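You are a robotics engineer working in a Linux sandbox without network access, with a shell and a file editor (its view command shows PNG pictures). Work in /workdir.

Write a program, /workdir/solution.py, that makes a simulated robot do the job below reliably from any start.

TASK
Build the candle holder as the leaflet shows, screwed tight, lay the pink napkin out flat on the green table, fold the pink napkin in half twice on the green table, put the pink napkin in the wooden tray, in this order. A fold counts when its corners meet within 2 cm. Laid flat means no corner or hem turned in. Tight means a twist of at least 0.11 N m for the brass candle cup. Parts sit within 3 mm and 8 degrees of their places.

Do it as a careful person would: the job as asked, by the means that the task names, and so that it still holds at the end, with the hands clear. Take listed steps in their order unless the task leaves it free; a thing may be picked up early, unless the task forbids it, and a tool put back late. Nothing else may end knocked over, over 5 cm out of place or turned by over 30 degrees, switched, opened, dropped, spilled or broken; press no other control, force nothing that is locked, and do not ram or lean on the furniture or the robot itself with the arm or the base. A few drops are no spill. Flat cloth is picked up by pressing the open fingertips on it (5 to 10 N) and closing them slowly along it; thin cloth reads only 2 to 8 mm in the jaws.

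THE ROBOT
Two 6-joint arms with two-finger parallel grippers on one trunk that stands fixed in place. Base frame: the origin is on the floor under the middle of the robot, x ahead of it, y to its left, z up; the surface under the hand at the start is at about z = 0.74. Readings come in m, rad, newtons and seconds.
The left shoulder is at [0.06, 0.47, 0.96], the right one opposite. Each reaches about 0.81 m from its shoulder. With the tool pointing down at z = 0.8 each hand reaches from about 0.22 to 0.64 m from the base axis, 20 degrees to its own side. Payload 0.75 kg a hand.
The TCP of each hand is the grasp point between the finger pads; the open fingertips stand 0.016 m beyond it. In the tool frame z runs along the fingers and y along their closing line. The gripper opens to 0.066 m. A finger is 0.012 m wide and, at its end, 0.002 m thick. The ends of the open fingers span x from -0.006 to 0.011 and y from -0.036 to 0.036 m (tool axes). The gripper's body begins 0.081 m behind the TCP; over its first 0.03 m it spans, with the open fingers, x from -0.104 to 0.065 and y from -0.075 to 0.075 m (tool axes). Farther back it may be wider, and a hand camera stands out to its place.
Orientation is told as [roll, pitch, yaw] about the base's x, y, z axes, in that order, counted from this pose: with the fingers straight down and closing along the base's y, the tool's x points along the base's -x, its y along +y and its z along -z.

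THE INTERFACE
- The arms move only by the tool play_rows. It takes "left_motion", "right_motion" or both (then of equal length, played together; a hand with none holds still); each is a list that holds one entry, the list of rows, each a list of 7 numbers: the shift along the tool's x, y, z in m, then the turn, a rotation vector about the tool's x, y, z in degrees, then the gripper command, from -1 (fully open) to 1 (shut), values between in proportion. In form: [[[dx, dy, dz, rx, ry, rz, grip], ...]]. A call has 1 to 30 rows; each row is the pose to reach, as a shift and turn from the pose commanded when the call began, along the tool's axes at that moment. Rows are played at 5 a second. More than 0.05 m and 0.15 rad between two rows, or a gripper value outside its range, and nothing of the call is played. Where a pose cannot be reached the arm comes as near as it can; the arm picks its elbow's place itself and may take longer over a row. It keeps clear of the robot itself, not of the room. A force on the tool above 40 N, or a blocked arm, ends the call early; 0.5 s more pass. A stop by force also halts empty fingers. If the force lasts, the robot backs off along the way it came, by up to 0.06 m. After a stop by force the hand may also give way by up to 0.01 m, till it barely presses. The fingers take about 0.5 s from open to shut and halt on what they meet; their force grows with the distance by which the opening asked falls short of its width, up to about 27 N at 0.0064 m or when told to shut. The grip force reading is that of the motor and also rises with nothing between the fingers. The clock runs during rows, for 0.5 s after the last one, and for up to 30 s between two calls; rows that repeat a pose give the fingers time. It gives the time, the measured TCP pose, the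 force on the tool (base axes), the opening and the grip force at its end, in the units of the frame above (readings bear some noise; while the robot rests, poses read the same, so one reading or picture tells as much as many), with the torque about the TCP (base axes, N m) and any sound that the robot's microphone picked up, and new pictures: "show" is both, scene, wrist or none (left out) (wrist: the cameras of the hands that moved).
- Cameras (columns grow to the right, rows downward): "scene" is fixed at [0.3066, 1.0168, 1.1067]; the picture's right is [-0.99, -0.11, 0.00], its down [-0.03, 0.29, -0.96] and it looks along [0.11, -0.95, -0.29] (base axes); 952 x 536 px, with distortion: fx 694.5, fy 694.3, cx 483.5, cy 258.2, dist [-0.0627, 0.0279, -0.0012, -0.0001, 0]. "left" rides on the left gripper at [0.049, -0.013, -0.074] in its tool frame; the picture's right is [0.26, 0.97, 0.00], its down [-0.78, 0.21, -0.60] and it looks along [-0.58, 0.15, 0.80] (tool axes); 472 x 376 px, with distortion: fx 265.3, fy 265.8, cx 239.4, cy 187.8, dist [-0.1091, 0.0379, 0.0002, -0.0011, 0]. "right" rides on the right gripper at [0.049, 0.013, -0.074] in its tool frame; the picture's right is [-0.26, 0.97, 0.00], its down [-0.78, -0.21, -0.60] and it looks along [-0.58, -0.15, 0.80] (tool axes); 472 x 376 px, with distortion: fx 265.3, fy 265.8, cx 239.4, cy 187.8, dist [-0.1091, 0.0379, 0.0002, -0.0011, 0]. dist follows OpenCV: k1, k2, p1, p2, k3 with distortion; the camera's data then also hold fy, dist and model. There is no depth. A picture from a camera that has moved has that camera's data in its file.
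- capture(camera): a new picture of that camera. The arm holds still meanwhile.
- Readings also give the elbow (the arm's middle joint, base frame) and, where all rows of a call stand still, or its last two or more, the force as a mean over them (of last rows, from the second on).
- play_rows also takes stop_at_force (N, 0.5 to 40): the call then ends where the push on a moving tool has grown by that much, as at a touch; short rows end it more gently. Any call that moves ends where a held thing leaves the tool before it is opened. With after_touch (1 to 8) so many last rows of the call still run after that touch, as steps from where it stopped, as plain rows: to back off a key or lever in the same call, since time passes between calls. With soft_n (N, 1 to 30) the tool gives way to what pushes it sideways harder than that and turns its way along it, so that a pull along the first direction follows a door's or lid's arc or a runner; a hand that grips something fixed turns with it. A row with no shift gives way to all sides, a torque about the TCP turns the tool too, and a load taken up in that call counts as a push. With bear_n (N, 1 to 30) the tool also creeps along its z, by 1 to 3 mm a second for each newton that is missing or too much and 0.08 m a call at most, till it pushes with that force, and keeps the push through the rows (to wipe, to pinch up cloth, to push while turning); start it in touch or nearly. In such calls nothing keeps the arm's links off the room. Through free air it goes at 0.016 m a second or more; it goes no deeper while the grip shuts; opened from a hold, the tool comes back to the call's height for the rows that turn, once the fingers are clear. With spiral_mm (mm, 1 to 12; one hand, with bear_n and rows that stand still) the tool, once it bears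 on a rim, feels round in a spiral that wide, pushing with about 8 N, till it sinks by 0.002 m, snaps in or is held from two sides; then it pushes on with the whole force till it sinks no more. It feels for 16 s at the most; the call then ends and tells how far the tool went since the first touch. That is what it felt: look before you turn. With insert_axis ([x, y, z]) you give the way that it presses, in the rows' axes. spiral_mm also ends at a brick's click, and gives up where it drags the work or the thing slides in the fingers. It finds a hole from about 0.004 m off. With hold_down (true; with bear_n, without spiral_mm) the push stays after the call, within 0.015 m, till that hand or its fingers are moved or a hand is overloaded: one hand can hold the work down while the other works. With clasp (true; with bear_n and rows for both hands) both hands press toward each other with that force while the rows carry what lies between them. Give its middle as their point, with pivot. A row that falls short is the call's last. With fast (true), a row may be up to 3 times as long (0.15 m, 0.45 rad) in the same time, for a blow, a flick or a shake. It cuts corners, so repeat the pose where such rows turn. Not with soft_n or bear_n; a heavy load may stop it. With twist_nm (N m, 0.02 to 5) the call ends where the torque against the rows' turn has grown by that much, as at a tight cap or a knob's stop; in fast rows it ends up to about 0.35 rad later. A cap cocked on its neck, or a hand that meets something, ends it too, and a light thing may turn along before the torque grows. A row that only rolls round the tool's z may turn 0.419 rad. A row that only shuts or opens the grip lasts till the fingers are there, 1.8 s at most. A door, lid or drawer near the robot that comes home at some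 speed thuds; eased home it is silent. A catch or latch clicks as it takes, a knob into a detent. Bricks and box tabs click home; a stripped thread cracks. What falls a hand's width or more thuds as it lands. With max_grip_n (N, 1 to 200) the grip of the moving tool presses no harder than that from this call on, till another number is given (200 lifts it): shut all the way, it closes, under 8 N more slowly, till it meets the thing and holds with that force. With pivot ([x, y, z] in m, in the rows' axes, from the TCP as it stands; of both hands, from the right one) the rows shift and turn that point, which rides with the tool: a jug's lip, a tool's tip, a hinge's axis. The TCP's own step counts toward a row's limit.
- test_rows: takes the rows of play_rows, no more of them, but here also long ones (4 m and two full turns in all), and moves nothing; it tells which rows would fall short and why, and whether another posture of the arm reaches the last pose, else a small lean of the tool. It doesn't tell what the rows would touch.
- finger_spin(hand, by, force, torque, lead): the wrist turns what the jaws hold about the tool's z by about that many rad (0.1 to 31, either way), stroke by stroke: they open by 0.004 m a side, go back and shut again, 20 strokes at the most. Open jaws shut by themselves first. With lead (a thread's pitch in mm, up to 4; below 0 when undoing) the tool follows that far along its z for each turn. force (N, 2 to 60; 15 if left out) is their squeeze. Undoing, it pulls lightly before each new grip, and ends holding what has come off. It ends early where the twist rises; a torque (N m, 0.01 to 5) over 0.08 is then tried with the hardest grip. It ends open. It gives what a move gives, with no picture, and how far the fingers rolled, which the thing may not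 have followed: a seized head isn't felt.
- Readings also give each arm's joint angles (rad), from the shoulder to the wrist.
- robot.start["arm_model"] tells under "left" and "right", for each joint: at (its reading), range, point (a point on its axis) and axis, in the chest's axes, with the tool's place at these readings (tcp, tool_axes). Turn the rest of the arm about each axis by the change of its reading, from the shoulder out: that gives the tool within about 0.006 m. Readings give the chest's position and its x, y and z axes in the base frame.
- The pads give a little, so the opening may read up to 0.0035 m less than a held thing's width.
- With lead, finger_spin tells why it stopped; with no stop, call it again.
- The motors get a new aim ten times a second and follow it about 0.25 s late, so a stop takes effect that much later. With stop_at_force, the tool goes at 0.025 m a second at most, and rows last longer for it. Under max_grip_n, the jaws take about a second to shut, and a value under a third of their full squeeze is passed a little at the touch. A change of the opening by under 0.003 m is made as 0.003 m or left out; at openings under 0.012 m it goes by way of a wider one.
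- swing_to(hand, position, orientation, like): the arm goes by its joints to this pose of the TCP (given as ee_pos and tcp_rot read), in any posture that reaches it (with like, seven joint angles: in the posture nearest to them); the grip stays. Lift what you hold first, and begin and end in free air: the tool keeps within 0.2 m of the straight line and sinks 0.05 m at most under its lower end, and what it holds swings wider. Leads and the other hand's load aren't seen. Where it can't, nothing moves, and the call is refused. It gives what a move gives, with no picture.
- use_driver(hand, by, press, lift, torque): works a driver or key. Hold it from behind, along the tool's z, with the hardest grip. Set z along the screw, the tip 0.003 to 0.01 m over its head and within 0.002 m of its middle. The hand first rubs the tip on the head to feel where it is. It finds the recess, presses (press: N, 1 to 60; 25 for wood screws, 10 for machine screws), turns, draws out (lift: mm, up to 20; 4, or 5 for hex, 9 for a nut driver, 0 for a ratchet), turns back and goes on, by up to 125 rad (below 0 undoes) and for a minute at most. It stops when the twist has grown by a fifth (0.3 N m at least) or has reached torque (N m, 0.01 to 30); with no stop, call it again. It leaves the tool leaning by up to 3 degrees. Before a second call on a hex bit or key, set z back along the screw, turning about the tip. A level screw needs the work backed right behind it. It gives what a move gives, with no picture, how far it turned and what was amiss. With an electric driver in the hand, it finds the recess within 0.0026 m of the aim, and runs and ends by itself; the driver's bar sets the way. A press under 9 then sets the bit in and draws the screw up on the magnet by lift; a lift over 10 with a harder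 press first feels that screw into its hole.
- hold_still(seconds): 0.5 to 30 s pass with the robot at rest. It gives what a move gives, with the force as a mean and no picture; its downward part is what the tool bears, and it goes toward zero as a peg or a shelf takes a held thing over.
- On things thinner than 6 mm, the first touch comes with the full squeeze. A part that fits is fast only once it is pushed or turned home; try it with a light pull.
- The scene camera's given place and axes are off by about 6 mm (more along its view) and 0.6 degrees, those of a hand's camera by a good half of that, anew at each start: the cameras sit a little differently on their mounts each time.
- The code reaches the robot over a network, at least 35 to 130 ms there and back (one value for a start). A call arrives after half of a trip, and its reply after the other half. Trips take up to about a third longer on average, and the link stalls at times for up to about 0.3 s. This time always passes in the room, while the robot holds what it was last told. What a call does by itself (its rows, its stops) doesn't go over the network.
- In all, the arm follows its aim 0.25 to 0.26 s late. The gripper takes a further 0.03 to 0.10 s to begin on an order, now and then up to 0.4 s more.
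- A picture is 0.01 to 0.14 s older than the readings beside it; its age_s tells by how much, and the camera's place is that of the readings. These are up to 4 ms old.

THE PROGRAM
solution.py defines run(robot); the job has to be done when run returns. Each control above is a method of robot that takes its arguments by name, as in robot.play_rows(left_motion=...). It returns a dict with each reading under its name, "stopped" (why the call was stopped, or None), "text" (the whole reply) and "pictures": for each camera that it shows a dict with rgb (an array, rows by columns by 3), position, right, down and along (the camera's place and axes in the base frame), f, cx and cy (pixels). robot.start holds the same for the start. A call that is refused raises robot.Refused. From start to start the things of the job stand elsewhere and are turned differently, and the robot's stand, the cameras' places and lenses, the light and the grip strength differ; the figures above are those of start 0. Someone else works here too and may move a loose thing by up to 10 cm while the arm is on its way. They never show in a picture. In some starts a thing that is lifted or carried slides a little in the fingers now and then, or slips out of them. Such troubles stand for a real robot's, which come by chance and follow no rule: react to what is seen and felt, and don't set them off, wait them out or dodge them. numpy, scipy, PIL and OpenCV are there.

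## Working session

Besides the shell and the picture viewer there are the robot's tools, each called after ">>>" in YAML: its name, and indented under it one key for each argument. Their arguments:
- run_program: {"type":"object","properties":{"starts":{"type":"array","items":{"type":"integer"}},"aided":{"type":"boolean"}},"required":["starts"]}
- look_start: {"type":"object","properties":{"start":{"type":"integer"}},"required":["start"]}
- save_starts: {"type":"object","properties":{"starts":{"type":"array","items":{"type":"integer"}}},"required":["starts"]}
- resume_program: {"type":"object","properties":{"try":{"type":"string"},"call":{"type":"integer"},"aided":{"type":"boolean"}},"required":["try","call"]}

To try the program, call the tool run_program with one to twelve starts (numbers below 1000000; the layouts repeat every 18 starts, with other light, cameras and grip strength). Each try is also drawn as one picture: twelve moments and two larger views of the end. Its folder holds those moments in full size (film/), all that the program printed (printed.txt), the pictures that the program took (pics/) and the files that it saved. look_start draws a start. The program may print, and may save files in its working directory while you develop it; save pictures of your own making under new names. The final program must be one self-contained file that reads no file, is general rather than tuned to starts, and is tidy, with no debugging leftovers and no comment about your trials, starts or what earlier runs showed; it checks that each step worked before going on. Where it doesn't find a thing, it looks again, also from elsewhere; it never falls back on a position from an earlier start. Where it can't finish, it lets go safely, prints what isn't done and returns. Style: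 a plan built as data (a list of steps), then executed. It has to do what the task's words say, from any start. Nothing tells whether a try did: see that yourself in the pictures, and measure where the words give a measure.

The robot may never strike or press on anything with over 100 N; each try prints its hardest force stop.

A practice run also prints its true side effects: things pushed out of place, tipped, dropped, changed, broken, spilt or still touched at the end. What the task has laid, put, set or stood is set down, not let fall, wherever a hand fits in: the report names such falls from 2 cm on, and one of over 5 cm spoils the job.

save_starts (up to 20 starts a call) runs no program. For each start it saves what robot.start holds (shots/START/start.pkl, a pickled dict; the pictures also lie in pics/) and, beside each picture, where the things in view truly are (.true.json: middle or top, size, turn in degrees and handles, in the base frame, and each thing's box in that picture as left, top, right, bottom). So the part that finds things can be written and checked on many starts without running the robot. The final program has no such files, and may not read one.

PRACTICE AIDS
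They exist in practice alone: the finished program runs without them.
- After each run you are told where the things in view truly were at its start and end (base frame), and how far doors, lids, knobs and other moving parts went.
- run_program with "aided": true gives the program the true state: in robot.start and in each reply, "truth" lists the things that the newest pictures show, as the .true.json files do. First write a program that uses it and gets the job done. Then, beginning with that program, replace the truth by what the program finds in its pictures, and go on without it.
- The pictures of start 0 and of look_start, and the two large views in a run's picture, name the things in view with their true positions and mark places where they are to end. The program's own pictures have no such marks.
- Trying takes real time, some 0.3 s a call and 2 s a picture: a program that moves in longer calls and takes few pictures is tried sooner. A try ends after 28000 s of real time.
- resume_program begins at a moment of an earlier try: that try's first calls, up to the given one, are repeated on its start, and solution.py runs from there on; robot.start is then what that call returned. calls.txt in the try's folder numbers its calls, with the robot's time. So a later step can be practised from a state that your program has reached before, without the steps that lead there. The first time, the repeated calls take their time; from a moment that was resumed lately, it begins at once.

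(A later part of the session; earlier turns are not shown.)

```bash
cd /workdir; cat src/65_napkin.py
```

```text
# --------------------------------------------------------------------------------------------
# Laying out, folding and putting away the napkin
# --------------------------------------------------------------------------------------------

NEAR, FAR = -1, 1       # the hem by which the napkin is swept out
HEM_SPAN = 0.204        # of the hands as they hold a hem taut
HEM_DROP = 0.3          # how far the napkin then hangs down, about
RUN_UP = {NEAR: 0.235, FAR: 0.21}       # how far behind the middle of its site it hangs
FARTHEST = 0.718        # that the hands can hold it from the robot
FOLD_DROP = 0.142       # and how far it hangs from a crease
CREASE_SPAN = 0.286     # of the hands as they pinch the first crease
SHORT_SPAN = 0.138      # and the second
HEM_INSET = 0.02        # how far inside the hems the second is pinched
TRAIL = 0.11            # the folded napkin follows a hand like a rod of this length
TAUT = 0.012            # they draw a crease out by this much
EMPTY = 0.0008          # shut fingers read less than this if they hold no cloth
DOUBLED = 0.0026        # more than this on a ridge of two layers
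BUNCH = 0.007           # and more than this if a crease stands crosswise between them


def drawn_back(arm, pose, height, way):
    """A pose raised, and moved toward the arm's shoulder but not over the stand."""
    pos = pose[0] + np.r_[-way * toward(arm.bearing(pose[0])), height]
    return np.maximum(pos, [min(pose[0][0], 0.26), -np.inf, -np.inf]), pose[1]


def spread(poses, way):
    """The poses of both hands, with their fingertips this much farther apart."""
    tips = {arm: pos + TIP * rot[:, 2] for arm, (pos, rot) in poses.items()}
    middle = sum(tips.values()) / 2
    return {arm: (pos + way / 2 * unit(tips[arm] - middle), rot) for arm, (pos, rot) in poses.items()}


def square(centre, angle):
    """The corners of the napkin lying flat, in the order of Napkin.quad."""
    return centre + SIDE / 2 * np.array([(-1, 1), (-1, -1), (1, -1), (1, 1)]) @ turn(UP * angle)[:2, :2].T


class Folder:
    """Both hands' work on the napkin."""

    def __init__(self, body, room, views):
        self.body, self.room = body, room
        self.napkin = Napkin(views, room.map.outline(grown(room.map.anywhere(is_pink) & ~room.map.anywhere(is_table), 2)).mean(0), 0.18)
        self.swept = [FAR, FAR]         # the sides to which it has been swept out; a new sweep is best made to the other
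        self.closed = None      # the heading from its middle to its closed corner, once it is folded twice
        self.site = None        # the centre and heading of the square where it is laid out

    @property
    def leeway(self):
        """How much more is put down to the cameras' errors, the more often the napkin has been swept out."""
        return np.clip(0.0007 * (len(self.swept) - 5), 0, 0.007)

    # Seeing

    def look(self, centre=None):
        """See the napkin anew from both sides, and from more places until it shows whole."""
        body, centre, views, napkin = self.body, self.napkin.centre if centre is None else centre, [], None
        for back, yaw, lean, aside in ((0.04, 1.8, 0.3, 0), (0.16, 1.2, -0.15, 0), (0.04, 1.8, 0.3, -0.2), (0.04, 1.8, 0.3, 0.2)):
            x, y = np.clip(centre + [0, aside], (0.39, -0.12), (0.5, 0.12))
            body.travel({arm: (at((x - back, y + 0.24 * arm.side), 0.31), attitude(-yaw * arm.side, lean)) for arm in body.arms}, grip=-1)
            views += [body.view(arm) for arm in body.arms]
            try:
                napkin = Napkin(views, centre)
            except Again:
                centre = np.array([x, y])
                continue
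            centre = napkin.centre
            if napkin.whole:
                break
        if not napkin:
            raise Failed("the napkin is not to be seen")
        self.napkin = napkin
        dev_look(self)
        return napkin

    def look_at_tray(self):
        """Views of the tray from two sides."""
        arm, centre, views = self.body.right, self.room.tray[0] if self.room.tray else np.array([0.48, -0.33]), []
        for yaw in (0.9, -0.6):
            self.body.travel({arm: arm.reaching(at(centre - 0.08 * toward(yaw), 0.26), attitude(yaw, -0.2))}, grip=-1)
            views.append(self.body.view(arm))
        return views, centre

    def find_tray(self):
        tray = find_tray(*self.look_at_tray())
        say("W tray", tray, self.room.tray, self.body.robot.truth.get("wooden tray", {}).get("centre"))
        self.room.tray = tray or self.room.tray
        if not self.room.tray:
            raise Again("the tray is not to be seen")

    # Planning

    def plan(self, stations, stiffness=0.3):
        """The cost and the poses for these stations, clear of all that stands on the table."""
        boxes = [Box(box.middle, box.axes, box.half + 0.008) for box in self.room.boxes()]
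        return plan_hands(stations, [TABLE] + boxes, stiffness)

    def sites(self, half, run_up, easiest, work):
        """Centres and headings where a rectangle has room and the hands can do their work, the best first.

        The run-up lies beyond its side along the heading. The search starts from the sites that suit the
        arms best, each as x, y and heading. For a site, work gives the lists of stations that must be in reach.
        """
        ranked = []
        for (x, y, angle), dx, dy, swing in itertools.product(easiest, range(-2, 8), range(-5, 9), range(-2, 3)):
            site = np.array([x + 0.0125 * dx, y + 0.016 * dy]), angle + 0.1 * swing
            room, edge = self.room.clearance(*site, half)
            if room > 0.004 and edge > 0.015:
                beyond = self.room.clearance(site[0] + toward(site[1]) * half[0], site[1], (run_up, half[1] - 0.02))[0]
                tight = max(0.035 - room, 0) + max(0.03 - edge, 0) + 0.3 * max(0.01 - beyond, 0)
                ranked.append((tight + 0.007 * norm([dx, dy, swing]), site))
        for _, site in sorted(ranked, key=lambda entry: entry[0])[:250]:
            if all(self.plan(job[::-1])[1] for job in work(site)):
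                yield site

    def hem_stations(self, site, hem, span):
        """For the hands that hold a hem: to let the napkin hang, trail it over the site and spread the hem."""
        centre, angle = site
        back = -min(RUN_UP[hem], FARTHEST - centre[0])
        steps = [(back, HEM_DROP + 0.02, 0, 0.6), (back, HEM_DROP, 0, 0.6), (back + 0.03, HEM_DROP - 0.035, 0, 0.6),
                 (back + 0.1, HEM_DROP - 0.075, 0, 0.6), (0.01, 0.12, 0, 0.3), (0.12, 0.02, 0, 0),
                 (0.123, 0.001, -0.026, 0), (0.157, 0.001, HEM_GAP + 0.041, 0)]
        return [in_line(self.body.arms, centre + toward(angle) * hem * way, across(toward(angle)), max(span + wider, 0.175),
                        height, angle + math.pi / 2, 0, slack) for way, height, wider, slack in steps]

    def corner_stations(self, corners, diagonal):
        """For shut fingers just inside the ends of one diagonal, of corners in the order of Napkin.quad."""
        left, right = corners[[0, 2] if diagonal else [3, 1]]
        return in_line(self.body.arms, (left + right) / 2, unit(left - right), norm(left - right) - 0.03, 0.001, math.pi / 2, 0, 0.6)

    def crease_stations(self, site, span, steps):
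        """For the hands that hold a crease across a site's heading."""
        centre, angle = site
        return [in_line(self.body.arms, centre + toward(angle) * way, across(toward(angle)), span, height, angle, tilt, slack)
                for way, height, tilt, slack in steps]

    def lifting(self, site, span):
        """Stations to take a crease and lift it."""
        return (self.crease_stations(site, span, [(0, 0.001, 0, 0)])
                + self.crease_stations(site, span + TAUT, [(0, FOLD_DROP + 0.03, 0, 0.9)]))

    def laying(self, site, span, tilt):
        """Stations to trail the hanging halves over a site and lay their crease along its side.

        The less the layers bend at the tilted fingers, the less they shift against each other.
        """
        stations = self.crease_stations(site, span + TAUT, [(0.13, FOLD_DROP + 0.028, 0, 0.9), (0.125, FOLD_DROP + 0.01, tilt / 2, 0.9),
                                                            (0.035, FOLD_DROP - 0.035, tilt, 0.9), (-0.055, 0.04 * tilt, tilt, tilt - 0.2)])
        stations[-1][self.body.left].slack = 0.15
        return stations

    # Moving

    def onto_line(self, arm, pose, edge):
        """The pose just below a hand, shifted so that the nearest white line runs midway between its fingers.

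        If the way from there to the cloth's edge is given, that is made true too.
        """
        view, xy, way = self.body.view(arm), (pose[0] + TIP * pose[1][:, 2])[:2], unit(pose[1][:2, 1])
        shift = line_offset(view, xy, way) * way
        if edge is not None:
            shift += edge_offset(view, xy + shift + edge, unit(edge)) * unit(edge)
        say("W line", arm.name, shift.round(4))
        return pose[0] + np.r_[shift, 0], pose[1]

    def come_down(self, poses, gap, press, astride=None):
        """Bring the fingertips down on the cloth from above, and press.

        Astride names the hands that go onto a white line, each with its way to the cloth's edge or None.
        """
        body, astride = self.body, astride or {}
        body.travel({arm: drawn_back(arm, poses[arm], 0.16, 0.07) if arm in poses else park_pose(arm) for arm in body.arms},
                    grip=grip_for(gap), max_grip_n=200)
        body.move({arm: [drawn_back(arm, pose, 0.14, 0.02), raised(pose, 0.025)] for arm, pose in poses.items()})
        poses.update({arm: self.onto_line(arm, poses[arm], edge) for arm, edge in astride.items()})
        goals, astray = dict(poses), list(poses)
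        for again in range(4):
            for arm in astray if again else ():
                poses[arm] = poses[arm][0] + (goals[arm][0] - arm.pos) * [0.8, 0.8, 0], poses[arm][1]
            body.move({arm: [raised(poses[arm], 0.008)] for arm in astray}, speed=0.05)
            if body.follow({arm: [raised(poses[arm], 0.003)] + [poses[arm]] * 3 for arm in astray}, press=[0, 0, press / 2, press]):
                self.rise(poses)
                raise Again("a hand has come down on something")
            astray = [arm for arm in astride if (np.abs((goals[arm][0] - arm.pos) @ arm.rot[:, :2]) > (0.004, 0.0018)).any()]
            if astride: say("W e", [(1000 * (arm.pos - goals[arm][0]) @ arm.rot).round(1) for arm in poses])
            if not astray:
                break

    def rise(self, arms):
        """Lift the hands off the cloth and apart."""
        self.body.move({arm: [raised(arm.pose, 0.05)] for arm in arms}, speed=0.1)
        self.body.move({arm: [drawn_back(arm, arm.pose, 0.09, 0.02), drawn_back(arm, arm.pose, 0.11, 0.07)] for arm in arms})

    def gather(self, poses, wide, narrow, press, squeeze):
        """Close the pressing fingers slowly. Where the robot stops because the cloth slips, press anew and go on."""
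        for _ in range(4):
            widths = np.linspace(wide, narrow, math.ceil((wide - narrow) / 0.0041) + 1)[1:]
            stopped = self.body.still(poses, [grip_for(width) for width in widths], max_grip_n=squeeze)
            wide = max(arm.width for arm in poses)
            if not stopped or wide < narrow + 0.003:
                return
            say("W regather", wide)
            self.body.follow({arm: [pose] * 2 for arm, pose in poses.items()}, grip=grip_for(wide), press=[press / 2, press])

    def shut(self, poses, press, deep):
        """Shut the fingers on what they have gathered. They squeeze hard only on what is thin, since a bunch would tangle.

        For a deep pinch they stop pressing before they shut, so that they also get what lies within the ridge.
        """
        body = self.body
        w0 = [arm.width for arm in poses]
        if not deep:
            body.still(poses, [1, 1, 1], max_grip_n=10)
        body.follow({arm: [pose, pose, raised(pose, 0.002), raised(pose, 0.004)] for arm, pose in poses.items()}, press=[press / 2, press / 4, 0, 0])
        if deep:
            body.still(poses, [1, 1, 1], max_grip_n=4)
        w1 = [arm.width for arm in poses]
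        body.still(poses, [1, 1], max_grip_n=200 if max(arm.width for arm in poses) < BUNCH else 10)
        say("W pinch", w0, w1, [arm.width for arm in poses])

    def pinch(self, poses, gap, press, crease=False):
        """Pinch up the cloth under the fingertips, for a crease along a white line, and make sure that each hand has it."""
        self.come_down(poses, gap, press, dict.fromkeys(poses if crease else ()))
        self.gather(poses, gap, 0.014, press, 12 if crease else 200)
        self.shut(poses, press, crease)
        if min(arm.width for arm in poses) < EMPTY or (crease and max(arm.width for arm in poses) > BUNCH):
            self.unpinch(poses, gap)
            raise Again("the fingers have not got the napkin")

    def pinch_layers(self, start, end, way):
        """Pinch a ridge in both layers: with the right hand at their crease, and this way from it with the left at their hems.

        There the lower layer would stick to the table, so the right hand keeps it sliding while the left one closes.
        """
        body, (left, right), planned = self.body, self.body.arms, dict(start)
        inset, press, _, lead = dev_kind(body)
        self.come_down(start, HEM_GAP, 7, {left: HEM_INSET * way, right: -inset * way})
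        body.view(left), body.view(right)
        span = norm(left.tip - right.tip)
        self.gather({right: start[right]}, HEM_GAP, 0.014, 7, 12)
        self.shut({right: start[right]}, 7, True)
        if not EMPTY < right.width < BUNCH:
            self.unpinch(start, HEM_GAP)
            raise Again("the fingers have not got the crease")
        end = {arm: (pose[0] + start[arm][0] - planned[arm][0], pose[1]) for arm, pose in end.items()}
        shares = np.linspace(0, 1, 13)[1:]
        widths = np.interp(shares, (0.25, 1), (HEM_GAP, 0.014))
        paths = {arm: [between(start[arm], end[arm], share) for share in shares] for arm in body.arms}
        paths[right] = [(pos + np.r_[-min(4 * share, 1) * lead * way, 0.004], rot) for share, (pos, rot) in zip(shares, paths[right])]
        for _ in range(4):
            first = (widths > left.width + 0.002).sum()
            stopped = body.follow({arm: path[first:] for arm, path in paths.items()}, press={left: press, right: 0},
                                  grip={left: [grip_for(width) for width in widths[first:]], right: 1}, max_grip_n=200)
            say("W slid", stopped, [(1000 * (arm.pos - paths[arm][-1][0])).round() for arm in body.arms], [arm.force.round() for arm in body.arms], left.width, right.width, round(1000 * (norm(left.tip - right.tip) - span)))
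            if not stopped or left.width < 0.017:
                break
        body.go(right, (right.pos + np.r_[0.003 * way, 0], right.rot), speed=0.05)
< truncated lines 259-349 >
...w = turned + np.array([wrap(heading(hem * line) - heading(chord)) for line in lines])
            askew -= np.clip(askew, -swing, swing)
            stations = [{arm: Station(at(xy, 0.001), level + own) for arm, xy, own in zip(arms, places, askew)}]
            if any(self.room.floor_at(xy, level + own) != 0 for xy, own in zip(places, askew)) or not self.plan(stations)[1]:
                continue
            span = np.clip(min((last - first) * napkin.map.step + 0.013, SIDE) - margins.sum() - HEM_GAP, 0.175, HEM_SPAN)
            start, end = middle - 0.015 * hem * toward(angle + turned), (middle + centre - 0.21 * way * toward(angle)) / 2
            for share, slack in ((0, 0.45), (0.5, 0.6), (1, 0.6)):
                wide = span + (1 - share) * min(norm(chord) + 0.02 - span, 0)
                stations.append(in_line(arms, start + share * (end - start), toward(level + (1 - share) * turned), wide, 0.07 + 0.2 * share, 0, 0, slack))
                for arm, own in zip(arms, askew):
                    stations[-1][arm].closing = level + (1 - share) * (own + turned) / 2
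            poses = self.plan(stations + self.hem_stations(self.site, way, span))[1]
            if poses:
                say("W sweep", hem, last - first, swing, round(turned, 2), round(-cost, 2), (1000 * margins).round().astype(int).tolist(), *places, "over" * over)
                for arm, own in zip(arms, askew):      # a leaning hand holds the pinched ridge up or down
                    ridge = poses[0][arm][1].T @ np.r_[across(hem * toward(level + own)), 0]
                    for held in poses[-7:-4]:
                        held[arm] = raised(held[arm], -0.032 * (held[arm][1] @ ridge)[2])
                return way, poses
        return None

    def stretch(self, hem, first, last):
        """Draw the ends of a hem apart and more nearly abreast, so that both hands can take it."""
        left, right = self.napkin.spots(first, last, hem)[1]
        middle, line = (left + right) / 2, unit(left - right)
        for share in (0.5, 0):
            turned = heading(line) + share * wrap(self.site[1] + math.pi / 2 - heading(line))
            ends = [(middle, line, norm(left - right)), (middle - 0.025 * hem * across(line), toward(turned), 0.225)]
            if poses := self.plan([in_line(self.body.arms, *end, 0.001, math.pi / 2, 0, 0.6) for end in ends])[1]:
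                say("W stretch", left, right, share)
                return self.drag(*poses)

    def stroke(self, xy, way):
        """Hold the napkin down with one finger, and stroke it out this way past a place with the other."""
        for swing in (0, -0.3, 0.3):
            line = toward(heading(way) + swing)
            poses = min((self.plan([{arm: Station(at(xy - inset * line, 0.001), heading(line))} for inset in (0.044, 0.013)], 20)
                         for arm in self.body.arms), key=lambda plan: plan[0])[1]
            if poses:
                say("W stroke", xy, way, swing)
                start, end = poses
                self.come_down(start, 0.004, 2.5)
                self.body.follow({arm: [between(start[arm], end[arm], k / 8) for k in range(1, 9)] for arm in start},
                                 grip=[grip_for(width) for width in np.linspace(0.012, OPENING, 8)], press=2.5)
                return self.rise(start)

    def sweep(self, hem, poses):
        """Lift the napkin by a hem, trail it over the table, and spread that hem as the fingers open."""
        body, (down, spread) = self.body, poses[-2:]
        self.pinch(poses[0], HEM_GAP, 7)
        self.swept.append(hem)
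        self.carry([{arm: raised(pose, 0.025) for arm, pose in poses[0].items()}] + poses[1:-6], 0.15, rest=3)
        self.carry(poses[-6:-2], 0.14)
        self.carry([down], 0.05)
        body.follow({arm: [pose] * 2 for arm, pose in down.items()}, press=[1, 2])
        body.follow({arm: [between(down[arm], spread[arm], k / 8) for k in range(1, 9)] for arm in body.arms},
                    grip=[grip_for(width) for width in np.minimum(0.014 + 0.0072 * np.arange(8), 0.05)], press=2, max_grip_n=200)
        self.rise(body.arms)

    def square_up(self):
        """Draw the ends of the slacker diagonal out to where they belong."""
        quad, (centre, angle) = self.napkin.quad, self.site
        spokes = quad - quad.mean(0)
        own = heading([dot(spokes, square(0, 0)).sum(), dot(spokes, square(0, math.pi / 2)).sum()])
        diagonal = int(self.napkin.diagonals.argmin() == 0)
        for share in (0.2, 0.6, 1.0):
            site = quad.mean(0) + share * (centre - quad.mean(0)), own + share * (angle - own)
            poses = self.plan([self.corner_stations(corners, diagonal) for corners in (quad, square(*site))])[1]
            if poses and (min(self.room.clearance(*site, (SIDE / 2, SIDE / 2))) > 0.008 or share == 1):
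                say("W square", diagonal, share, site)
                return self.drag(*poses)

    def fetch(self):
        """Pinch the napkin with one hand, wherever that can be done, and trail it onto its site."""
        napkin, centre = self.napkin, self.site[0]
        places = napkin.map.xy[::12, ::12][grown(napkin.mask, -20)[::12, ::12]]
        way = unit(centre - napkin.centre)
        for xy, closing in itertools.product(places[np.argsort(-places @ way)], np.arange(4) * math.pi / 4):
            floor = self.room.floor_at(xy, closing)
            if floor is None:
                continue
            path = [(xy, floor + 0.001, 0), ((xy + centre) / 2, 0.2, 0.9), (centre + 0.04 * way, 0.16, 0.9), (centre + 0.08 * way, 0.015, 0.6)]
            poses = min((self.plan([{arm: Station(at(place, height), closing, 0, slack)} for place, height, slack in path])
                         for arm in self.body.arms), key=lambda plan: plan[0])[1]
            if poses:
                say("W fetch", xy, closing, floor)
                self.pinch(poses[0], HEM_GAP, 8)
                self.carry([{arm: raised(pose, 0.05) for arm, pose in poses[0].items()}] + poses[1:], 0.12)
                return self.release(poses[0], (0, 0))
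        raise Failed("the napkin is out of reach")

    def sweep_out(self, side=None):
        """Sweep the napkin out by its likeliest hem; or, given a side, over by the hem that lies there."""
        hems = [hem for hem in self.hems() if side in (None, hem[1])]
        sweep = self.plan_sweep([hem for hem in hems if hem[0] < hems[0][0] + 0.7], bool(side))
        if hems and not sweep and self.napkin.area < 0.72 * SIDE ** 2:
            self.stretch(*hems[0][1:])
            self.look()
            hems = self.hems()
        sweep = sweep or self.plan_sweep(hems, bool(side))
        if not sweep:
            return self.fetch()
        self.sweep(*sweep)
        if side:
            self.swept.append(sweep[0])

    def smooth(self):
        """Draw the open napkin square and stroke out its worst corner, till it is flat."""
        squarings, strokes = 3, 1
        while self.napkin.is_open() and not self.napkin.is_flat(self.leeway):
            if squarings and self.napkin.missing.max() < 0.0165:
                squarings -= 1
                self.square_up()
            elif strokes:
                squarings, strokes = min(squarings + 1, 2), 0
                self.stroke(*self.napkin.worst_corner())
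            else:
                break
            self.look()

    def lay_flat(self):
        """Sweep the napkin out by one hem after another. A corner that stays tucked under is brought on top."""
        self.look()
        tucks = 0
        while len(self.swept) < 40:
            if tucks < 2:
                self.sweep_out()
            else:
                tucks = 0
                self.sweep_out(FAR if self.napkin.worst_corner()[1] @ toward(self.site[1]) > 0 else NEAR)
            self.look()
            self.smooth()
            if self.napkin.is_flat(self.leeway):
                return
            tucks = (tucks + 1) * self.napkin.is_open()
        raise Failed("the napkin does not come to lie flat")

    def plan_fold(self, taking, start, span, sites, tilt):
        """Poses to take a crease, lift it at start so that the halves hang together, and lay them down.

        They go onto that site where the hands change their lean least; it is returned too.
        """
        plans = []
        for site in itertools.islice(sites, 25):
            midway = (start[0] + site[0] + 0.13 * toward(site[1])) / 2, start[1] + wrap(site[1] - start[1]) / 2
            cost, poses = self.plan(taking + self.lifting(start, span) + self.lifting(midway, span)[1:] + self.laying(site, span, tilt), 60)
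            if poses:
                plans.append((cost + 0.005 * len(plans), poses, site))
        if not plans:
            raise Undone("the napkin lies out of reach for folding")
        _, poses, site = min(plans, key=lambda plan: plan[0])
        say("W fold", start, site, round(span, 3), [[round(math.asin(p[arm][1][2, 0] / math.hypot(p[arm][1][2, 0], p[arm][1][2, 2])), 1) for p in poses] for arm in poses[0]], [round(math.asin(abs(p[1][2, 1])), 2) for p in poses[-1].values()])
        return poses, site

    def lay(self, poses, site):
        """Lift the crease that the hands hold and lay the halves down. Returns the napkin as it then lies."""
        self.swept += [NEAR, NEAR]
        self.carry(poses[:-2], 0.12, rest=3)
        self.carry(poses[-2:], 0.1)
        self.release(self.body.arms, -0.025 * toward(site[1]))
        return self.look(site[0])

    def fold_once(self):
        """Fold the far half onto the near one, and lay them aslant, so that both hands reach the next crease."""
        def work(site):
            return ([self.lifting((site[0] + [0.004, stray], site[1] - math.pi / 2), SHORT_SPAN) for stray in (-0.014, 0.014)]
                    + [self.laying(site, CREASE_SPAN, 0.55)])

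        if not self.napkin.is_flat(self.leeway + 0.004):
            raise Undone("the napkin does not lie flat")
        near_left, near_right, far_right, far_left = quad = self.napkin.quad
        line = unit(near_left + far_left - near_right - far_right)
        middle = np.mean(self.napkin.chord(quad.mean(0), line), 0)
        sites = self.sites((SIDE / 4, SIDE / 2), 0.05, [(0.455, 0.075, 0.28)], work)
        poses, site = self.plan_fold([], (middle, heading(line) - math.pi / 2), CREASE_SPAN, sites, 0.55)
        self.pinch(poses[0], HEM_GAP, 7, crease=True)
        if not self.lay(poses[1:], site).is_folded(SIDE / 2, SIDE):
            raise Undone("the halves of the napkin do not meet")

    def fold_again(self):
        """Fold both layers in half, and lay them with their closed corner in reach of the right hand."""
        def work(site):
            lead = site[1] - 0.75 * math.pi
            return [[{self.body.right: Station(at(site[0] + 0.085 * toward(lead) + 0.008, 0.001), lead + math.pi / 2)}],
                    self.laying(site, span, 0.85)]

        napkin, way, angle = self.napkin, toward(self.napkin.angle), self.napkin.angle - math.pi / 2
        if not napkin.is_folded(SIDE / 2, SIDE) or napkin.sizes[0] > napkin.sizes[1]:
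            raise Undone("the napkin does not lie folded in half")
        inset, _, slide, _ = dev_kind(self.body)
        crease, hem = napkin.chord(napkin.centre, way) + np.outer((inset, -HEM_INSET), way)
        middle, span = (crease + hem) / 2, norm(hem - crease)
        sites = self.sites((SIDE / 4, SIDE / 4), 0.05, [(0.45, 0.02, -0.8)], work)
        poses, site = self.plan_fold(self.lifting((middle, angle), span)[:1], (middle - slide * way, angle), span, sites, 0.85)
        wider = self.pinch_layers(*poses[:2], way) - span
        self.closed = site[1] - 0.75 * math.pi
        napkin = self.lay([spread(both, wider) for both in poses[2:]], site)
        say("W stagger", (1000 * napkin.stagger(self.closed + math.pi)).round(), "wider", round(wider, 4))
        if not napkin.is_folded(SIDE / 2, SIDE / 2):
            raise Undone("the corners of the napkin do not meet")

    def plan_carry(self):
        """Poses to draw the folded napkin by its closed corner along a curve and over the rim, till it lies amid the tray."""
        arm, napkin, (centre, angle) = self.body.right, self.napkin, self.room.tray
        lead = self.closed + wrap(4 * (napkin.angle + math.pi / 4 - self.closed)) / 4
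        start = napkin.rim[(napkin.rim @ toward(lead)).argmax()] - 0.028 * toward(lead)
        share, plans = np.linspace(0, 1, 41), []
        for way in np.arange(-2.8, 0.3, 0.2):
            trailing = way
            for _ in range(3):
                end = centre + 0.087 * toward(trailing)
                knots = [start, start + 0.08 * toward(lead), end - 0.2 * toward(way), end]
                curve = sum(math.comb(3, k) * np.outer(share ** k * (1 - share) ** (3 - k), knot) for k, knot in enumerate(knots))
                trailing = lead
                for step in np.diff(curve, axis=0):
                    trailing += step @ across(toward(trailing)) / TRAIL
            askew = abs(wrap(4 * (trailing - angle) + math.pi)) / 4
            headings = np.unwrap([heading(step) for step in np.gradient(curve, axis=0)])
            gone = np.r_[0, np.cumsum(np.linalg.norm(np.diff(curve, axis=0), axis=1))]
            heights = np.minimum(np.minimum(0.001 + 0.8 * gone, 0.08), 0.016 + 0.6 * (gone[-1] - gone))
            path = list(zip(curve, heights, headings))[::4] + [(end, TRAY_FLOOR + 0.002, headings[-1])]
            for swing in (0, -0.4, 0.4, -0.8, 0.8) if askew < 0.33 else ():
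                cost, poses = self.plan([{arm: Station(at(xy, height), turned + swing + math.pi / 2, 0, 0.45 * (height > 0.02))}
                                         for xy, height, turned in path], 3)
                if poses:
                    plans.append((cost + np.abs(np.diff(headings)).sum() + 2 * abs(swing) + 15 * askew ** 2, poses, way, trailing, askew, swing))
        if not plans:
            raise Undone("the folded napkin is out of reach")
        say("W carry kind", round(lead, 2), [np.round([p[0], *p[2:]], 2).tolist() for p in sorted(plans, key=lambda p: p[0])[:2]])
        return min(plans, key=lambda plan: plan[0])[1]

    def put_in_tray(self):
        arm = self.body.right
        if not self.napkin.is_folded(SIDE / 2, SIDE / 2):
            raise Undone("the napkin does not lie folded")
        poses = self.plan_carry()
        self.pinch(poses[0], 0.045, 9)
        self.carry(poses[1:3], 0.1)
        self.carry(poses[3:5], 0.1)
        self.carry(poses[5:-1], 0.1)
        self.body.follow({arm: [poses[-1][arm]] * 2}, press=[1, 2])
        self.body.still([arm], [grip_for(width) for width in np.linspace(0.014, 0.044, 6)], max_grip_n=200)
        self.rise([arm])
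        views, centre = self.look_at_tray()
        self.napkin = Napkin(views, centre)
        tray = find_tray(views, centre, (is_wood, is_cloth))
        say("W in tray", tray, self.room.tray, self.room.within_tray(self.napkin.rim))
        dev_look(self)
```

```bash
cd /workdir; sed -n 255,352p src/65_napkin.py
```

```text
            say("W slid", stopped, [(1000 * (arm.pos - paths[arm][-1][0])).round() for arm in body.arms], [arm.force.round() for arm in body.arms], left.width, right.width, round(1000 * (norm(left.tip - right.tip) - span)))
            if not stopped or left.width < 0.017:
                break
        body.go(right, (right.pos + np.r_[0.003 * way, 0], right.rot), speed=0.05)
        body.view(left)
        self.shut({left: end[left]}, press, True)
        body.view(left)
        say("W held", left.width, right.width, dev_corners(body))
        if min(left.width, right.width) < EMPTY or left.width > BUNCH:
            self.unpinch(end, HEM_GAP)
            raise Again("the fingers have not got both layers")
        return span

    def unpinch(self, poses, gap):
        """Open the fingers on the table, so that they spread again what they have gathered."""
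        self.body.follow({arm: [pose] * 2 for arm, pose in poses.items()}, press=[2, 4])
        self.body.still(poses, [grip_for(width) for width in np.linspace(0.014, gap + 0.004, 8)], max_grip_n=200)
        self.rise(poses)

    def carry(self, path, speed, rest=0):
        """Carry the cloth through a list of {arm: pose}. Tells whether each hand still has it."""
        if self.body.move(legs(path), speed=speed, rest=rest):
            self.body.move(legs(path[-1:]), speed=speed)
        say("W carried", [arm.width for arm in path[0]], dev_corners(self.body))
        return min(arm.width for arm in path[0]) > EMPTY

    def release(self, arms, shift):
        self.body.still(arms, [grip_for(0.015), grip_for(0.025)], max_grip_n=200)
        self.body.move({arm: [(arm.pos + np.r_[shift, 0.004], arm.rot)] for arm in arms}, speed=0.06)
        self.rise(arms)

    def drag(self, start, end, gap=0, press=2.5, speed=0.06):
        """Press the fingers on the cloth and slide it over the table."""
        self.come_down(start, gap, press)
        say("W down", [(1000 * (arm.pos - pose[0])).round() for arm, pose in start.items()], [arm.force.round() for arm in start])
        for _ in range(3):
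            self.body.move(legs([end]), speed=speed, press=press)
            say("W slid", [(1000 * (arm.pos - pose[0])).round() for arm, pose in end.items()], [arm.force.round() for arm in start])
            if max(norm((pose[0] - arm.pos)[:2]) for arm, pose in end.items()) < 0.004:
                break
        self.rise(end)

    def tug(self, places, shift):
        """Slide the napkin with one hand, by the first of these places where a hand can do that."""
        for xy in places:
            poses = min((self.plan([{arm: Station(at(xy + share * shift, 0.001), math.pi / 2, 0, 0.6)} for share in (0, 1)])
                         for arm in self.body.arms), key=lambda plan: plan[0])[1]
            if poses:
                say("W tug", xy, shift)
                return self.drag(*poses)
        raise Failed("the napkin is out of reach")

    # Steps

    def uncover(self):
        """Pull the napkin off any part that lies under it."""
        for part in PARTS:
            xy = self.room.places[part]
            for _ in range(3):
                cloth = self.napkin.map.xy[self.napkin.map.anywhere(is_pink) & grown(self.napkin.mask, -5)]
                far = np.linalg.norm(cloth - xy, axis=1)
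                if far.min() > part.radius + 0.003:
                    break
                way = unit(self.napkin.centre - xy)
                order = np.argsort(np.linalg.norm(cloth - xy - way * (part.radius + 0.03), axis=1))
                self.tug(cloth[order[:3000:300]], 0.06 * way)
                self.look()
        self.body.travel({arm: park_pose(arm) for arm in self.body.arms})

    def choose_site(self):
        """Find the square where the napkin is to be laid out."""
        def work(site):
            return ([self.hem_stations(site, hem, HEM_SPAN) for hem in (NEAR, FAR)]
                    + [[self.corner_stations(square(*site), diagonal)] for diagonal in (0, 1)])

        self.site = next(self.sites((SIDE / 2, SIDE / 2), 0.05, [(0.412, 0, 0)], work), None)
        say("W site", self.site)
        if not self.site:
            raise Failed("there is no room to lay out the napkin")

    def hems(self):
        """What may be hems, the likeliest first: a cost, the way it faces and the steps along the rim to its ends."""
        stale = {hem: 0.6 * (self.swept[-1] == hem) + 3 * (self.swept[-2:] == [hem] * 2) for hem in (NEAR, FAR)}
        return sorted((stale[hem] - score, hem, first, last) for hem in stale
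                      for score, first, last in self.napkin.hems(hem * toward(self.site[1])))

    def plan_sweep(self, hems, over=False):
        """The way and the poses to sweep the napkin out, or over, by the first of these hems that is in reach; or None."""
        arms, napkin, (centre, angle) = self.body.arms, self.napkin, self.site
        level = angle + math.pi / 2
        for (cost, hem, first, last), swing in itertools.product(hems, (0, 0.3, 0.6)):
            margins, places, lines = napkin.spots(first, last, hem)
            middle, chord, way = places.mean(0), places[0] - places[1], -hem if over else hem
            turned = wrap(heading(chord) - level)
            askew = turned + np.array([wrap(heading(hem * line) - heading(chord)) for line in lines])
            askew -= np.clip(askew, -swing, swing)
            stations = [{arm: Station(at(xy, 0.001), level + own) for arm, xy, own in zip(arms, places, askew)}]
            if any(self.room.floor_at(xy, level + own) != 0 for xy, own in zip(places, askew)) or not self.plan(stations)[1]:
```

```bash
cd /workdir; cat src/60_napkin_seeing.py src/80_plan.py; cat dev/z1.py dev/mk.sh; cat dev/z12.py
```

```text
# --------------------------------------------------------------------------------------------
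# Seeing the napkin
# --------------------------------------------------------------------------------------------

SIDE = 0.32             # of the napkin
CHECK = 0.04            # the spacing of its white lines
HEM_GAP = 0.05          # of the fingers as they pinch a hem


def line_offset(view, xy, way):
    """How far in this direction from a place the nearest white line across it runs, or 0 if none shows."""
    offsets, along = np.arange(-0.017, 0.0171, 0.0005), np.arange(-0.03, 0.03, 0.001)
    places = xy + offsets[:, None, None] * way + along[:, None] * across(way)
    points = np.dstack([places, np.full(places.shape[:2], TABLE_Z + 0.003)])
    tint = view.sample(view.tint, points)
    good = (view.sample(view.free.astype(np.float32), points) > 0.99) & is_cloth(tint)
    good = good.mean(0) > 0.95
    if good.sum() < 8:
        return 0.0
    red = np.convolve(np.median(tint[:, good, 0], 1), np.ones(9) / 9, "valid")
    return offsets[4 + red.argmin()] if np.median(red) - red.min() > 0.05 else 0.0


def edge_offset(view, xy, way):
    """How far in this direction from a place the cloth ends, or 0 if that does not show."""
    offsets = np.arange(-0.02, 0.0201, 0.001)
    places = xy + offsets[:, None, None] * way + offsets[:, None] * across(way)
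    points = np.dstack([places, np.full(places.shape[:2], TABLE_Z + 0.003)])
    votes = (view.sample(view.free.astype(np.float32), points) > 0.99) * (2.0 * is_cloth(view.sample(view.tint, points)) - 1)
    return offsets[(votes.sum(1).cumsum() - 2e4 * offsets ** 2).argmax()]


class Corner:
    """A corner of the napkin's outline, with the directions of its two sides: the second lies left of the first."""

    def __init__(self, xy, first, second, index):
        self.xy, self.first, self.second, self.index = xy, first, second, index
        self.score = 0.0


class Napkin:
    """The napkin as it lies, from views of the hands' cameras."""

    def __init__(self, views, centre, half=0.3):
        self.map = top = Map(views, centre, half)
        pink = grown(grown(top.anywhere(is_pink), -2), 9)
        mask = grown(grown(pink & is_cloth(top.tint), 3), -3)
        mask = grown(grown(mask, -2), 2)
        if mask.sum() < 3000:
            raise Again("the napkin is not in view")
        self.rim = top.outline(mask)
        self.mask = np.zeros(mask.shape, np.uint8)
        cv2.fillPoly(self.mask, [np.round((self.rim - top.origin)[:, ::-1] / top.step).astype(np.int32)], 1)
        self.area = self.mask.sum() * top.step ** 2
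        self.centre = top.xy[self.mask > 0].mean(0)
        self.whole = top.read(grown(top.known, -3), self.rim).mean() > 0.99
        self.corners = self.find_corners()
        self.quad = self.find_quad()
        self.middle, self.angle, self.sizes = fit_rectangle(self.rim)

    def bend(self, steps):
        """How far the rim turns to the left at each of its places, over this many steps to either side."""
        ahead, behind = np.roll(self.rim, -steps, 0) - self.rim, self.rim - np.roll(self.rim, steps, 0)
        return wrap(np.arctan2(ahead[:, 1], ahead[:, 0]) - np.arctan2(behind[:, 1], behind[:, 0]))

    def find_quad(self):
        """The four places on the rim that span most: near left, near right, far right and far left."""
        quad = self.rim[(self.rim @ [[-1, -1, 1, 1], [1, -1, -1, 1]]).argmax(0)]
        for k in list(range(4)) * 3:
            quad[k] = self.rim[(self.rim @ across(quad[k - 1] - quad[k - 3])).argmax()]
        return np.roll(quad, -int((quad @ [-1, 1]).argmax()), 0)

    def hems(self, way):
        """The likeliest ends of a hem that faces this way, or of a sound one beside it: a score and two steps along the rim."""
        count = len(self.rim)
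        worth, sound = 0.5 * np.clip(self.bend(28), 0, 1.5), np.zeros(count, bool)
        for corner in self.corners:
            worth[corner.index] += 0.1 + corner.score
            sound[corner.index] = corner.score > 0.45
        ends = np.union1d(np.arange(0, count, 14), [corner.index for corner in self.corners]).astype(int)
        first, last = (grid.ravel() for grid in np.meshgrid(ends, ends))
        steps = (last - first) % count
        length, facing = steps * self.map.step, unit(self.rim[last] - self.rim[first]) @ across(way)
        sound = sound[first] & sound[last] & (np.abs(length - SIDE + 0.005) < 0.025)
        score = worth[first] + worth[last] + 2 * facing - 0.5 * ((length - 0.3) / 0.07) ** 2 + 1.8 * sound
        spread = self.area > 0.72 * SIDE ** 2
        if spread:      # what is turned in comes out best if it trails, so the hem should run between the short sides
            longer = self.sides - (np.roll(self.sides, 1) + np.roll(self.sides, -1)) / 2
            apart = (self.rim[first] + self.rim[last])[:, None] - self.quad - np.roll(self.quad, 1, 0)
            score += np.clip(longer / 0.009, -4, 2.5)[np.linalg.norm(apart, axis=2).argmin(1)]
        order = np.argsort(-score)
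        order = order[((length > 0.18) & (length < 0.42) & (facing > np.where(sound | spread, -0.25, 0.3)))[order]][:90]
        return list(zip(score[order], first[order], first[order] + steps[order]))

    def depth(self, xy):
        """How far inside the rim a place lies."""
        return cv2.pointPolygonTest(self.rim.astype(np.float32), tuple(xy), True)

    def spot(self, end, way):
        """Going this way along the rim from a hem's end, the first place where both open fingers stand well on the cloth.

        Returns how far that is, the place, and the rim's direction there.
        """
        for steps in range(31, 56, 3):
            before, here, after = self.rim[(end + way * steps + np.array([-18, 0, 18])) % len(self.rim)]
            line = unit(after - before)
            place = here + 0.012 * across(line)
            if min(self.depth(place + side * HEM_GAP / 2 * line) for side in (1, -1)) > 0.007:
                break
        return steps * self.map.step, place, line

    def spots(self, first, last, hem):
        """The same for both ends of a hem, that of the left hand first."""
        return [np.array(own) for own in zip(*[self.spot(first, 1), self.spot(last, -1)][::-hem])]

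    @property
    def sides(self):
        return np.linalg.norm(self.quad - np.roll(self.quad, 1, 0), axis=1)

    @property
    def diagonals(self):
        return np.linalg.norm(self.quad[:2] - self.quad[2:], axis=1)

    @property
    def missing(self):
        """How far short the outline stays of each place where two of its sides would meet."""
        ends = [int(np.linalg.norm(self.rim - corner, axis=1).argmin()) for corner in self.quad]
        gaps = []
        for end in ends:
            lines = []
            for way in (1, -1):
                points = self.rim[(end + way * np.arange(45, 130)) % len(self.rim)]
                lines.append((points.mean(0), np.linalg.svd(points - points.mean(0), full_matrices=False)[2][0]))
            (a, first), (b, second) = lines
            meeting = a + first * np.linalg.lstsq(np.c_[first, -second], b - a, rcond=None)[0][0]
            gaps.append(np.linalg.norm(self.rim - meeting, axis=1).min())
        return np.array(gaps)

    def chord(self, xy, way):
        """The ends of the straight cut through the napkin that passes this place in this direction."""
        steps = np.arange(-0.25, 0.25, 0.001)
        places = xy + steps[:, None, None] * way + np.linspace(-0.02, 0.02, 9)[:, None] * across(way)
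        inside = steps[self.map.read(self.mask, places).mean(1) > 0.5]
        return xy + inside[0] * way, xy + inside[-1] * way

    def worst_corner(self):
        """The place on the rim where a corner is most likely turned in, and the way outward there."""
        quad, rim = self.quad, self.rim
        sound = [max([corner.score for corner in self.corners if norm(corner.xy - xy) < 0.015], default=0) for xy in quad]
        k = np.argmax(self.missing - 0.012 * np.array(sound) - 0.3 * np.tile(self.diagonals, 2))
        whole = quad[k - 2] + 1.4 * SIDE * unit(quad[k - 1] + quad[k - 3] - 2 * quad[k - 2])
        step = np.linalg.norm(rim - whole, axis=1).argmin()
        return rim[step], across(unit(rim[step - 28] - rim[(step + 28) % len(rim)]))

    def is_open(self):
        """Whether it is spread out, but for its corners."""
        return self.area > 0.915 * SIDE ** 2 and self.sides.min() > SIDE - 0.055

    def is_flat(self, leeway=0.0):
        """A corner or hem that is turned in would blunt the outline, or shorten a side or a diagonal."""
        return (self.area > 0.955 * SIDE ** 2 and self.missing.max() < 0.0145
                and self.sides.min() > SIDE - 0.02 - leeway and self.diagonals.min() > 1.414 * SIDE - 0.0155 - leeway)

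    def is_folded(self, *sizes):
        """Whether it fills a rectangle of about these sizes. Layers that do not meet would cover more."""
        spare = np.sort(self.sizes) - sorted(sizes)
        return -0.015 < spare.min() and spare.max() < 0.021 and abs(self.area - math.prod(sizes)) < 0.0036

    def stagger(self, way):
        """How far the top layer's corner lies inside the outermost layers, at the corner with about this heading.

        Its white lines tell, since they run along its hems and at whole checks from them.
        """
        way += wrap(4 * (self.angle + math.pi / 4 - way)) / 4
        sides = -np.array([toward(way - math.pi / 4), toward(way + math.pi / 4)])
        steps = np.arange(0.015, 0.095, 0.001)
        places = ((self.rim @ sides.T).min(0) + np.stack(np.meshgrid(steps, steps, indexing="ij"), -1)) @ sides
        white = -np.clip(self.map.read(self.map.tint[..., 0], places), 0.15, 0.55)
        phases = [np.angle(white.mean(axis) @ np.exp(2j * math.pi * steps / CHECK)) for axis in (1, 0)]
        return (np.array(phases) * CHECK / (2 * math.pi) + 0.009) % CHECK - 0.009

    def find_corners(self):
        """The sharp turns of the outline, scored by how much they look like a true corner lying flat."""
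        rim, bend, corners = self.rim, self.bend(18), []
        peak = bend >= np.max([np.roll(bend, k) for k in range(-12, 13)], 0)
        for index in np.flatnonzero(peak & (bend > 0.7)):
            lines = []
            for way in (1, -1):
                points = rim[(index + way * np.arange(5, 34)) % len(rim)]
                direction = np.linalg.svd(points - points.mean(0), full_matrices=False)[2][0]
                lines.append((points.mean(0), direction * np.sign(direction @ (points[-1] - points[0]))))
            (a, first), (b, second) = lines
            xy = rim[index]
            if across(first) @ second > 0.6:
                xy = a + first * np.linalg.solve(np.c_[first, -second], b - a)[0]
            corner = Corner(xy if norm(xy - rim[index]) < 0.01 else rim[index], first, second, index)
            corner.score = self.likeness(corner) * math.exp(-(first @ second / 0.4) ** 2)
            corners.append(corner)
        return sorted(corners, key=lambda corner: -corner.score)

    def likeness(self, corner):
        """How well the white lines near a corner run along both of its sides, as they do at a hem."""
        steps = np.arange(0.002, 0.056, 0.002)
        u, v = np.meshgrid(steps, steps, indexing="ij")
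        places = corner.xy + u[..., None] * corner.first + v[..., None] * corner.second
        best = 0.0
        for tint, seen in zip(self.map.tints, self.map.seen):
            white = -np.clip(self.map.read(tint[..., 0], places), 0.15, 0.55)
            if self.map.read(seen, places).mean() < 0.97 or white.std() < 1e-4:
                continue
            lines = [np.exp(-(((steps - shift + CHECK / 2) % CHECK - CHECK / 2) / 0.0035) ** 2)
                     for shift in np.arange(-0.002, 0.008, 0.002)]
            for a in lines:
                for b in lines:
                    best = max(best, np.corrcoef(np.maximum.outer(a, b).ravel(), white.ravel())[0, 1])
        return best
# --------------------------------------------------------------------------------------------
# The plan
# --------------------------------------------------------------------------------------------

@dataclasses.dataclass(eq=False)
class Step:
    """One step of the job. Its action checks its own result and raises if that is amiss."""

    name: str
    action: object
    recover: object         # what is done before another try
    undone: str = None      # the step to go back to when the work so far no longer holds
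    tries: int = 8


def make_plan(builder, folder):
    build, relook, flat = builder.recover, folder.look, "lay the napkin out flat"
    return [Step("pull the napkin off the parts", folder.uncover, relook),
            Step("set the foot where there is room", builder.set_foot, build),
            Step("find the stud", builder.look_at_holder, build),
            Step("put the leaf collar on the stud", functools.partial(builder.thread, COLLAR), build),
            Step("put the berry ring on the stud", functools.partial(builder.thread, RING), build),
            Step("put the drip dish on the stud", functools.partial(builder.thread, DISH), build),
            Step("screw the candle cup tight", builder.screw_cup, build),
            Step("move the holder out of the way", builder.clear_holder, build),
            Step("stand the candle in its cup", builder.stand_candle, build),
            Step("find room for the napkin", folder.choose_site, relook),
            Step(flat, folder.lay_flat, None, tries=20),
            Step("fold the napkin in half", folder.fold_once, relook, flat),
            Step("fold the napkin in half again", folder.fold_again, relook, flat),
            Step("find the tray", folder.find_tray, None),
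            Step("put the napkin in the tray", folder.put_in_tray, relook, flat)]


def execute(plan):
    """Do the steps in their order, trying again after a mishap. Returns the steps that are not done."""
    names, mishaps, index, mend = [step.name for step in plan], dict.fromkeys(plan, 0), 0, None
    while index < len(plan):
        step = plan[index]
        say("W STEP", step.name)
        try:
            if mend:
                mend()
            step.action()
            index, mend = index + 1, None
        except Failed as trouble:
            say("W AGAIN", trouble)
            print(f"{step.name}: {trouble}")
            mishaps[step] += 1
            if not isinstance(trouble, Again) or mishaps[step] == step.tries:
                break
            if isinstance(trouble, Undone):
                index, mend = names.index(step.undone), None
            else:
                mend = step.recover
    return names[index:]


VARIANTS={0:0,2:1,3:2,4:3,6:4,8:5,10:0,11:2,12:1,13:4,15:3,17:5}
def run(robot):
    robot=Recorder(robot); body=Body(robot)
    views,spots,share,unsure=calibrate(body)
    if os.path.exists('.link'): pickle.dump([(a.offsets,a.mount,0,a.table) for a in body.arms],open(f'/workdir/dev/cal/{dev_key(robot)}.pkl','wb'))
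    room=Room(views,spots); b=Builder(body,room); f=Folder(body,room,views); del views
    plan=make_plan(b,f)
    if dev_key(robot)=='11' or os.environ.get('CLOTH'): plan=plan[:1]+plan[9:]
    dev_execute(robot,room,b,f,plan,4800)
    body.travel({arm: park_pose(arm) for arm in body.arms})
#!/bin/bash
cd /workdir; cat src/*.py dev/devtools.py $(for f in "$@"; do echo dev/$f; done) > solution.py; python3 -m py_compile solution.py && date
KEYS=[4,22,40,58,76,94,112,130,11,29,47,1]
#      inset press slide lead
KINDS=[(0.005,5,0.048,0.012),(0.005,7,0.06,0.02),(0.002,4,0.06,0.016)]
VARIANTS=dict(zip(KEYS,[0,1,2,0,1,2,0,1,2,0,1,2]))
def dev_kind(body): return KINDS[dev_variant(body)]
def run(robot):
    robot,body,room,b,f=dev_setup(robot)
    f.swept=[FAR,FAR]
    plan=make_plan(b,f)[9:13]; act=plan[-1].action
    def more():
        try: act()
        finally:
            if time.time()-robot.t0>560: raise Late()
        raise Undone('more samples')
    plan[-1].action=more
    dev_execute(robot,room,b,f,plan,850)
```

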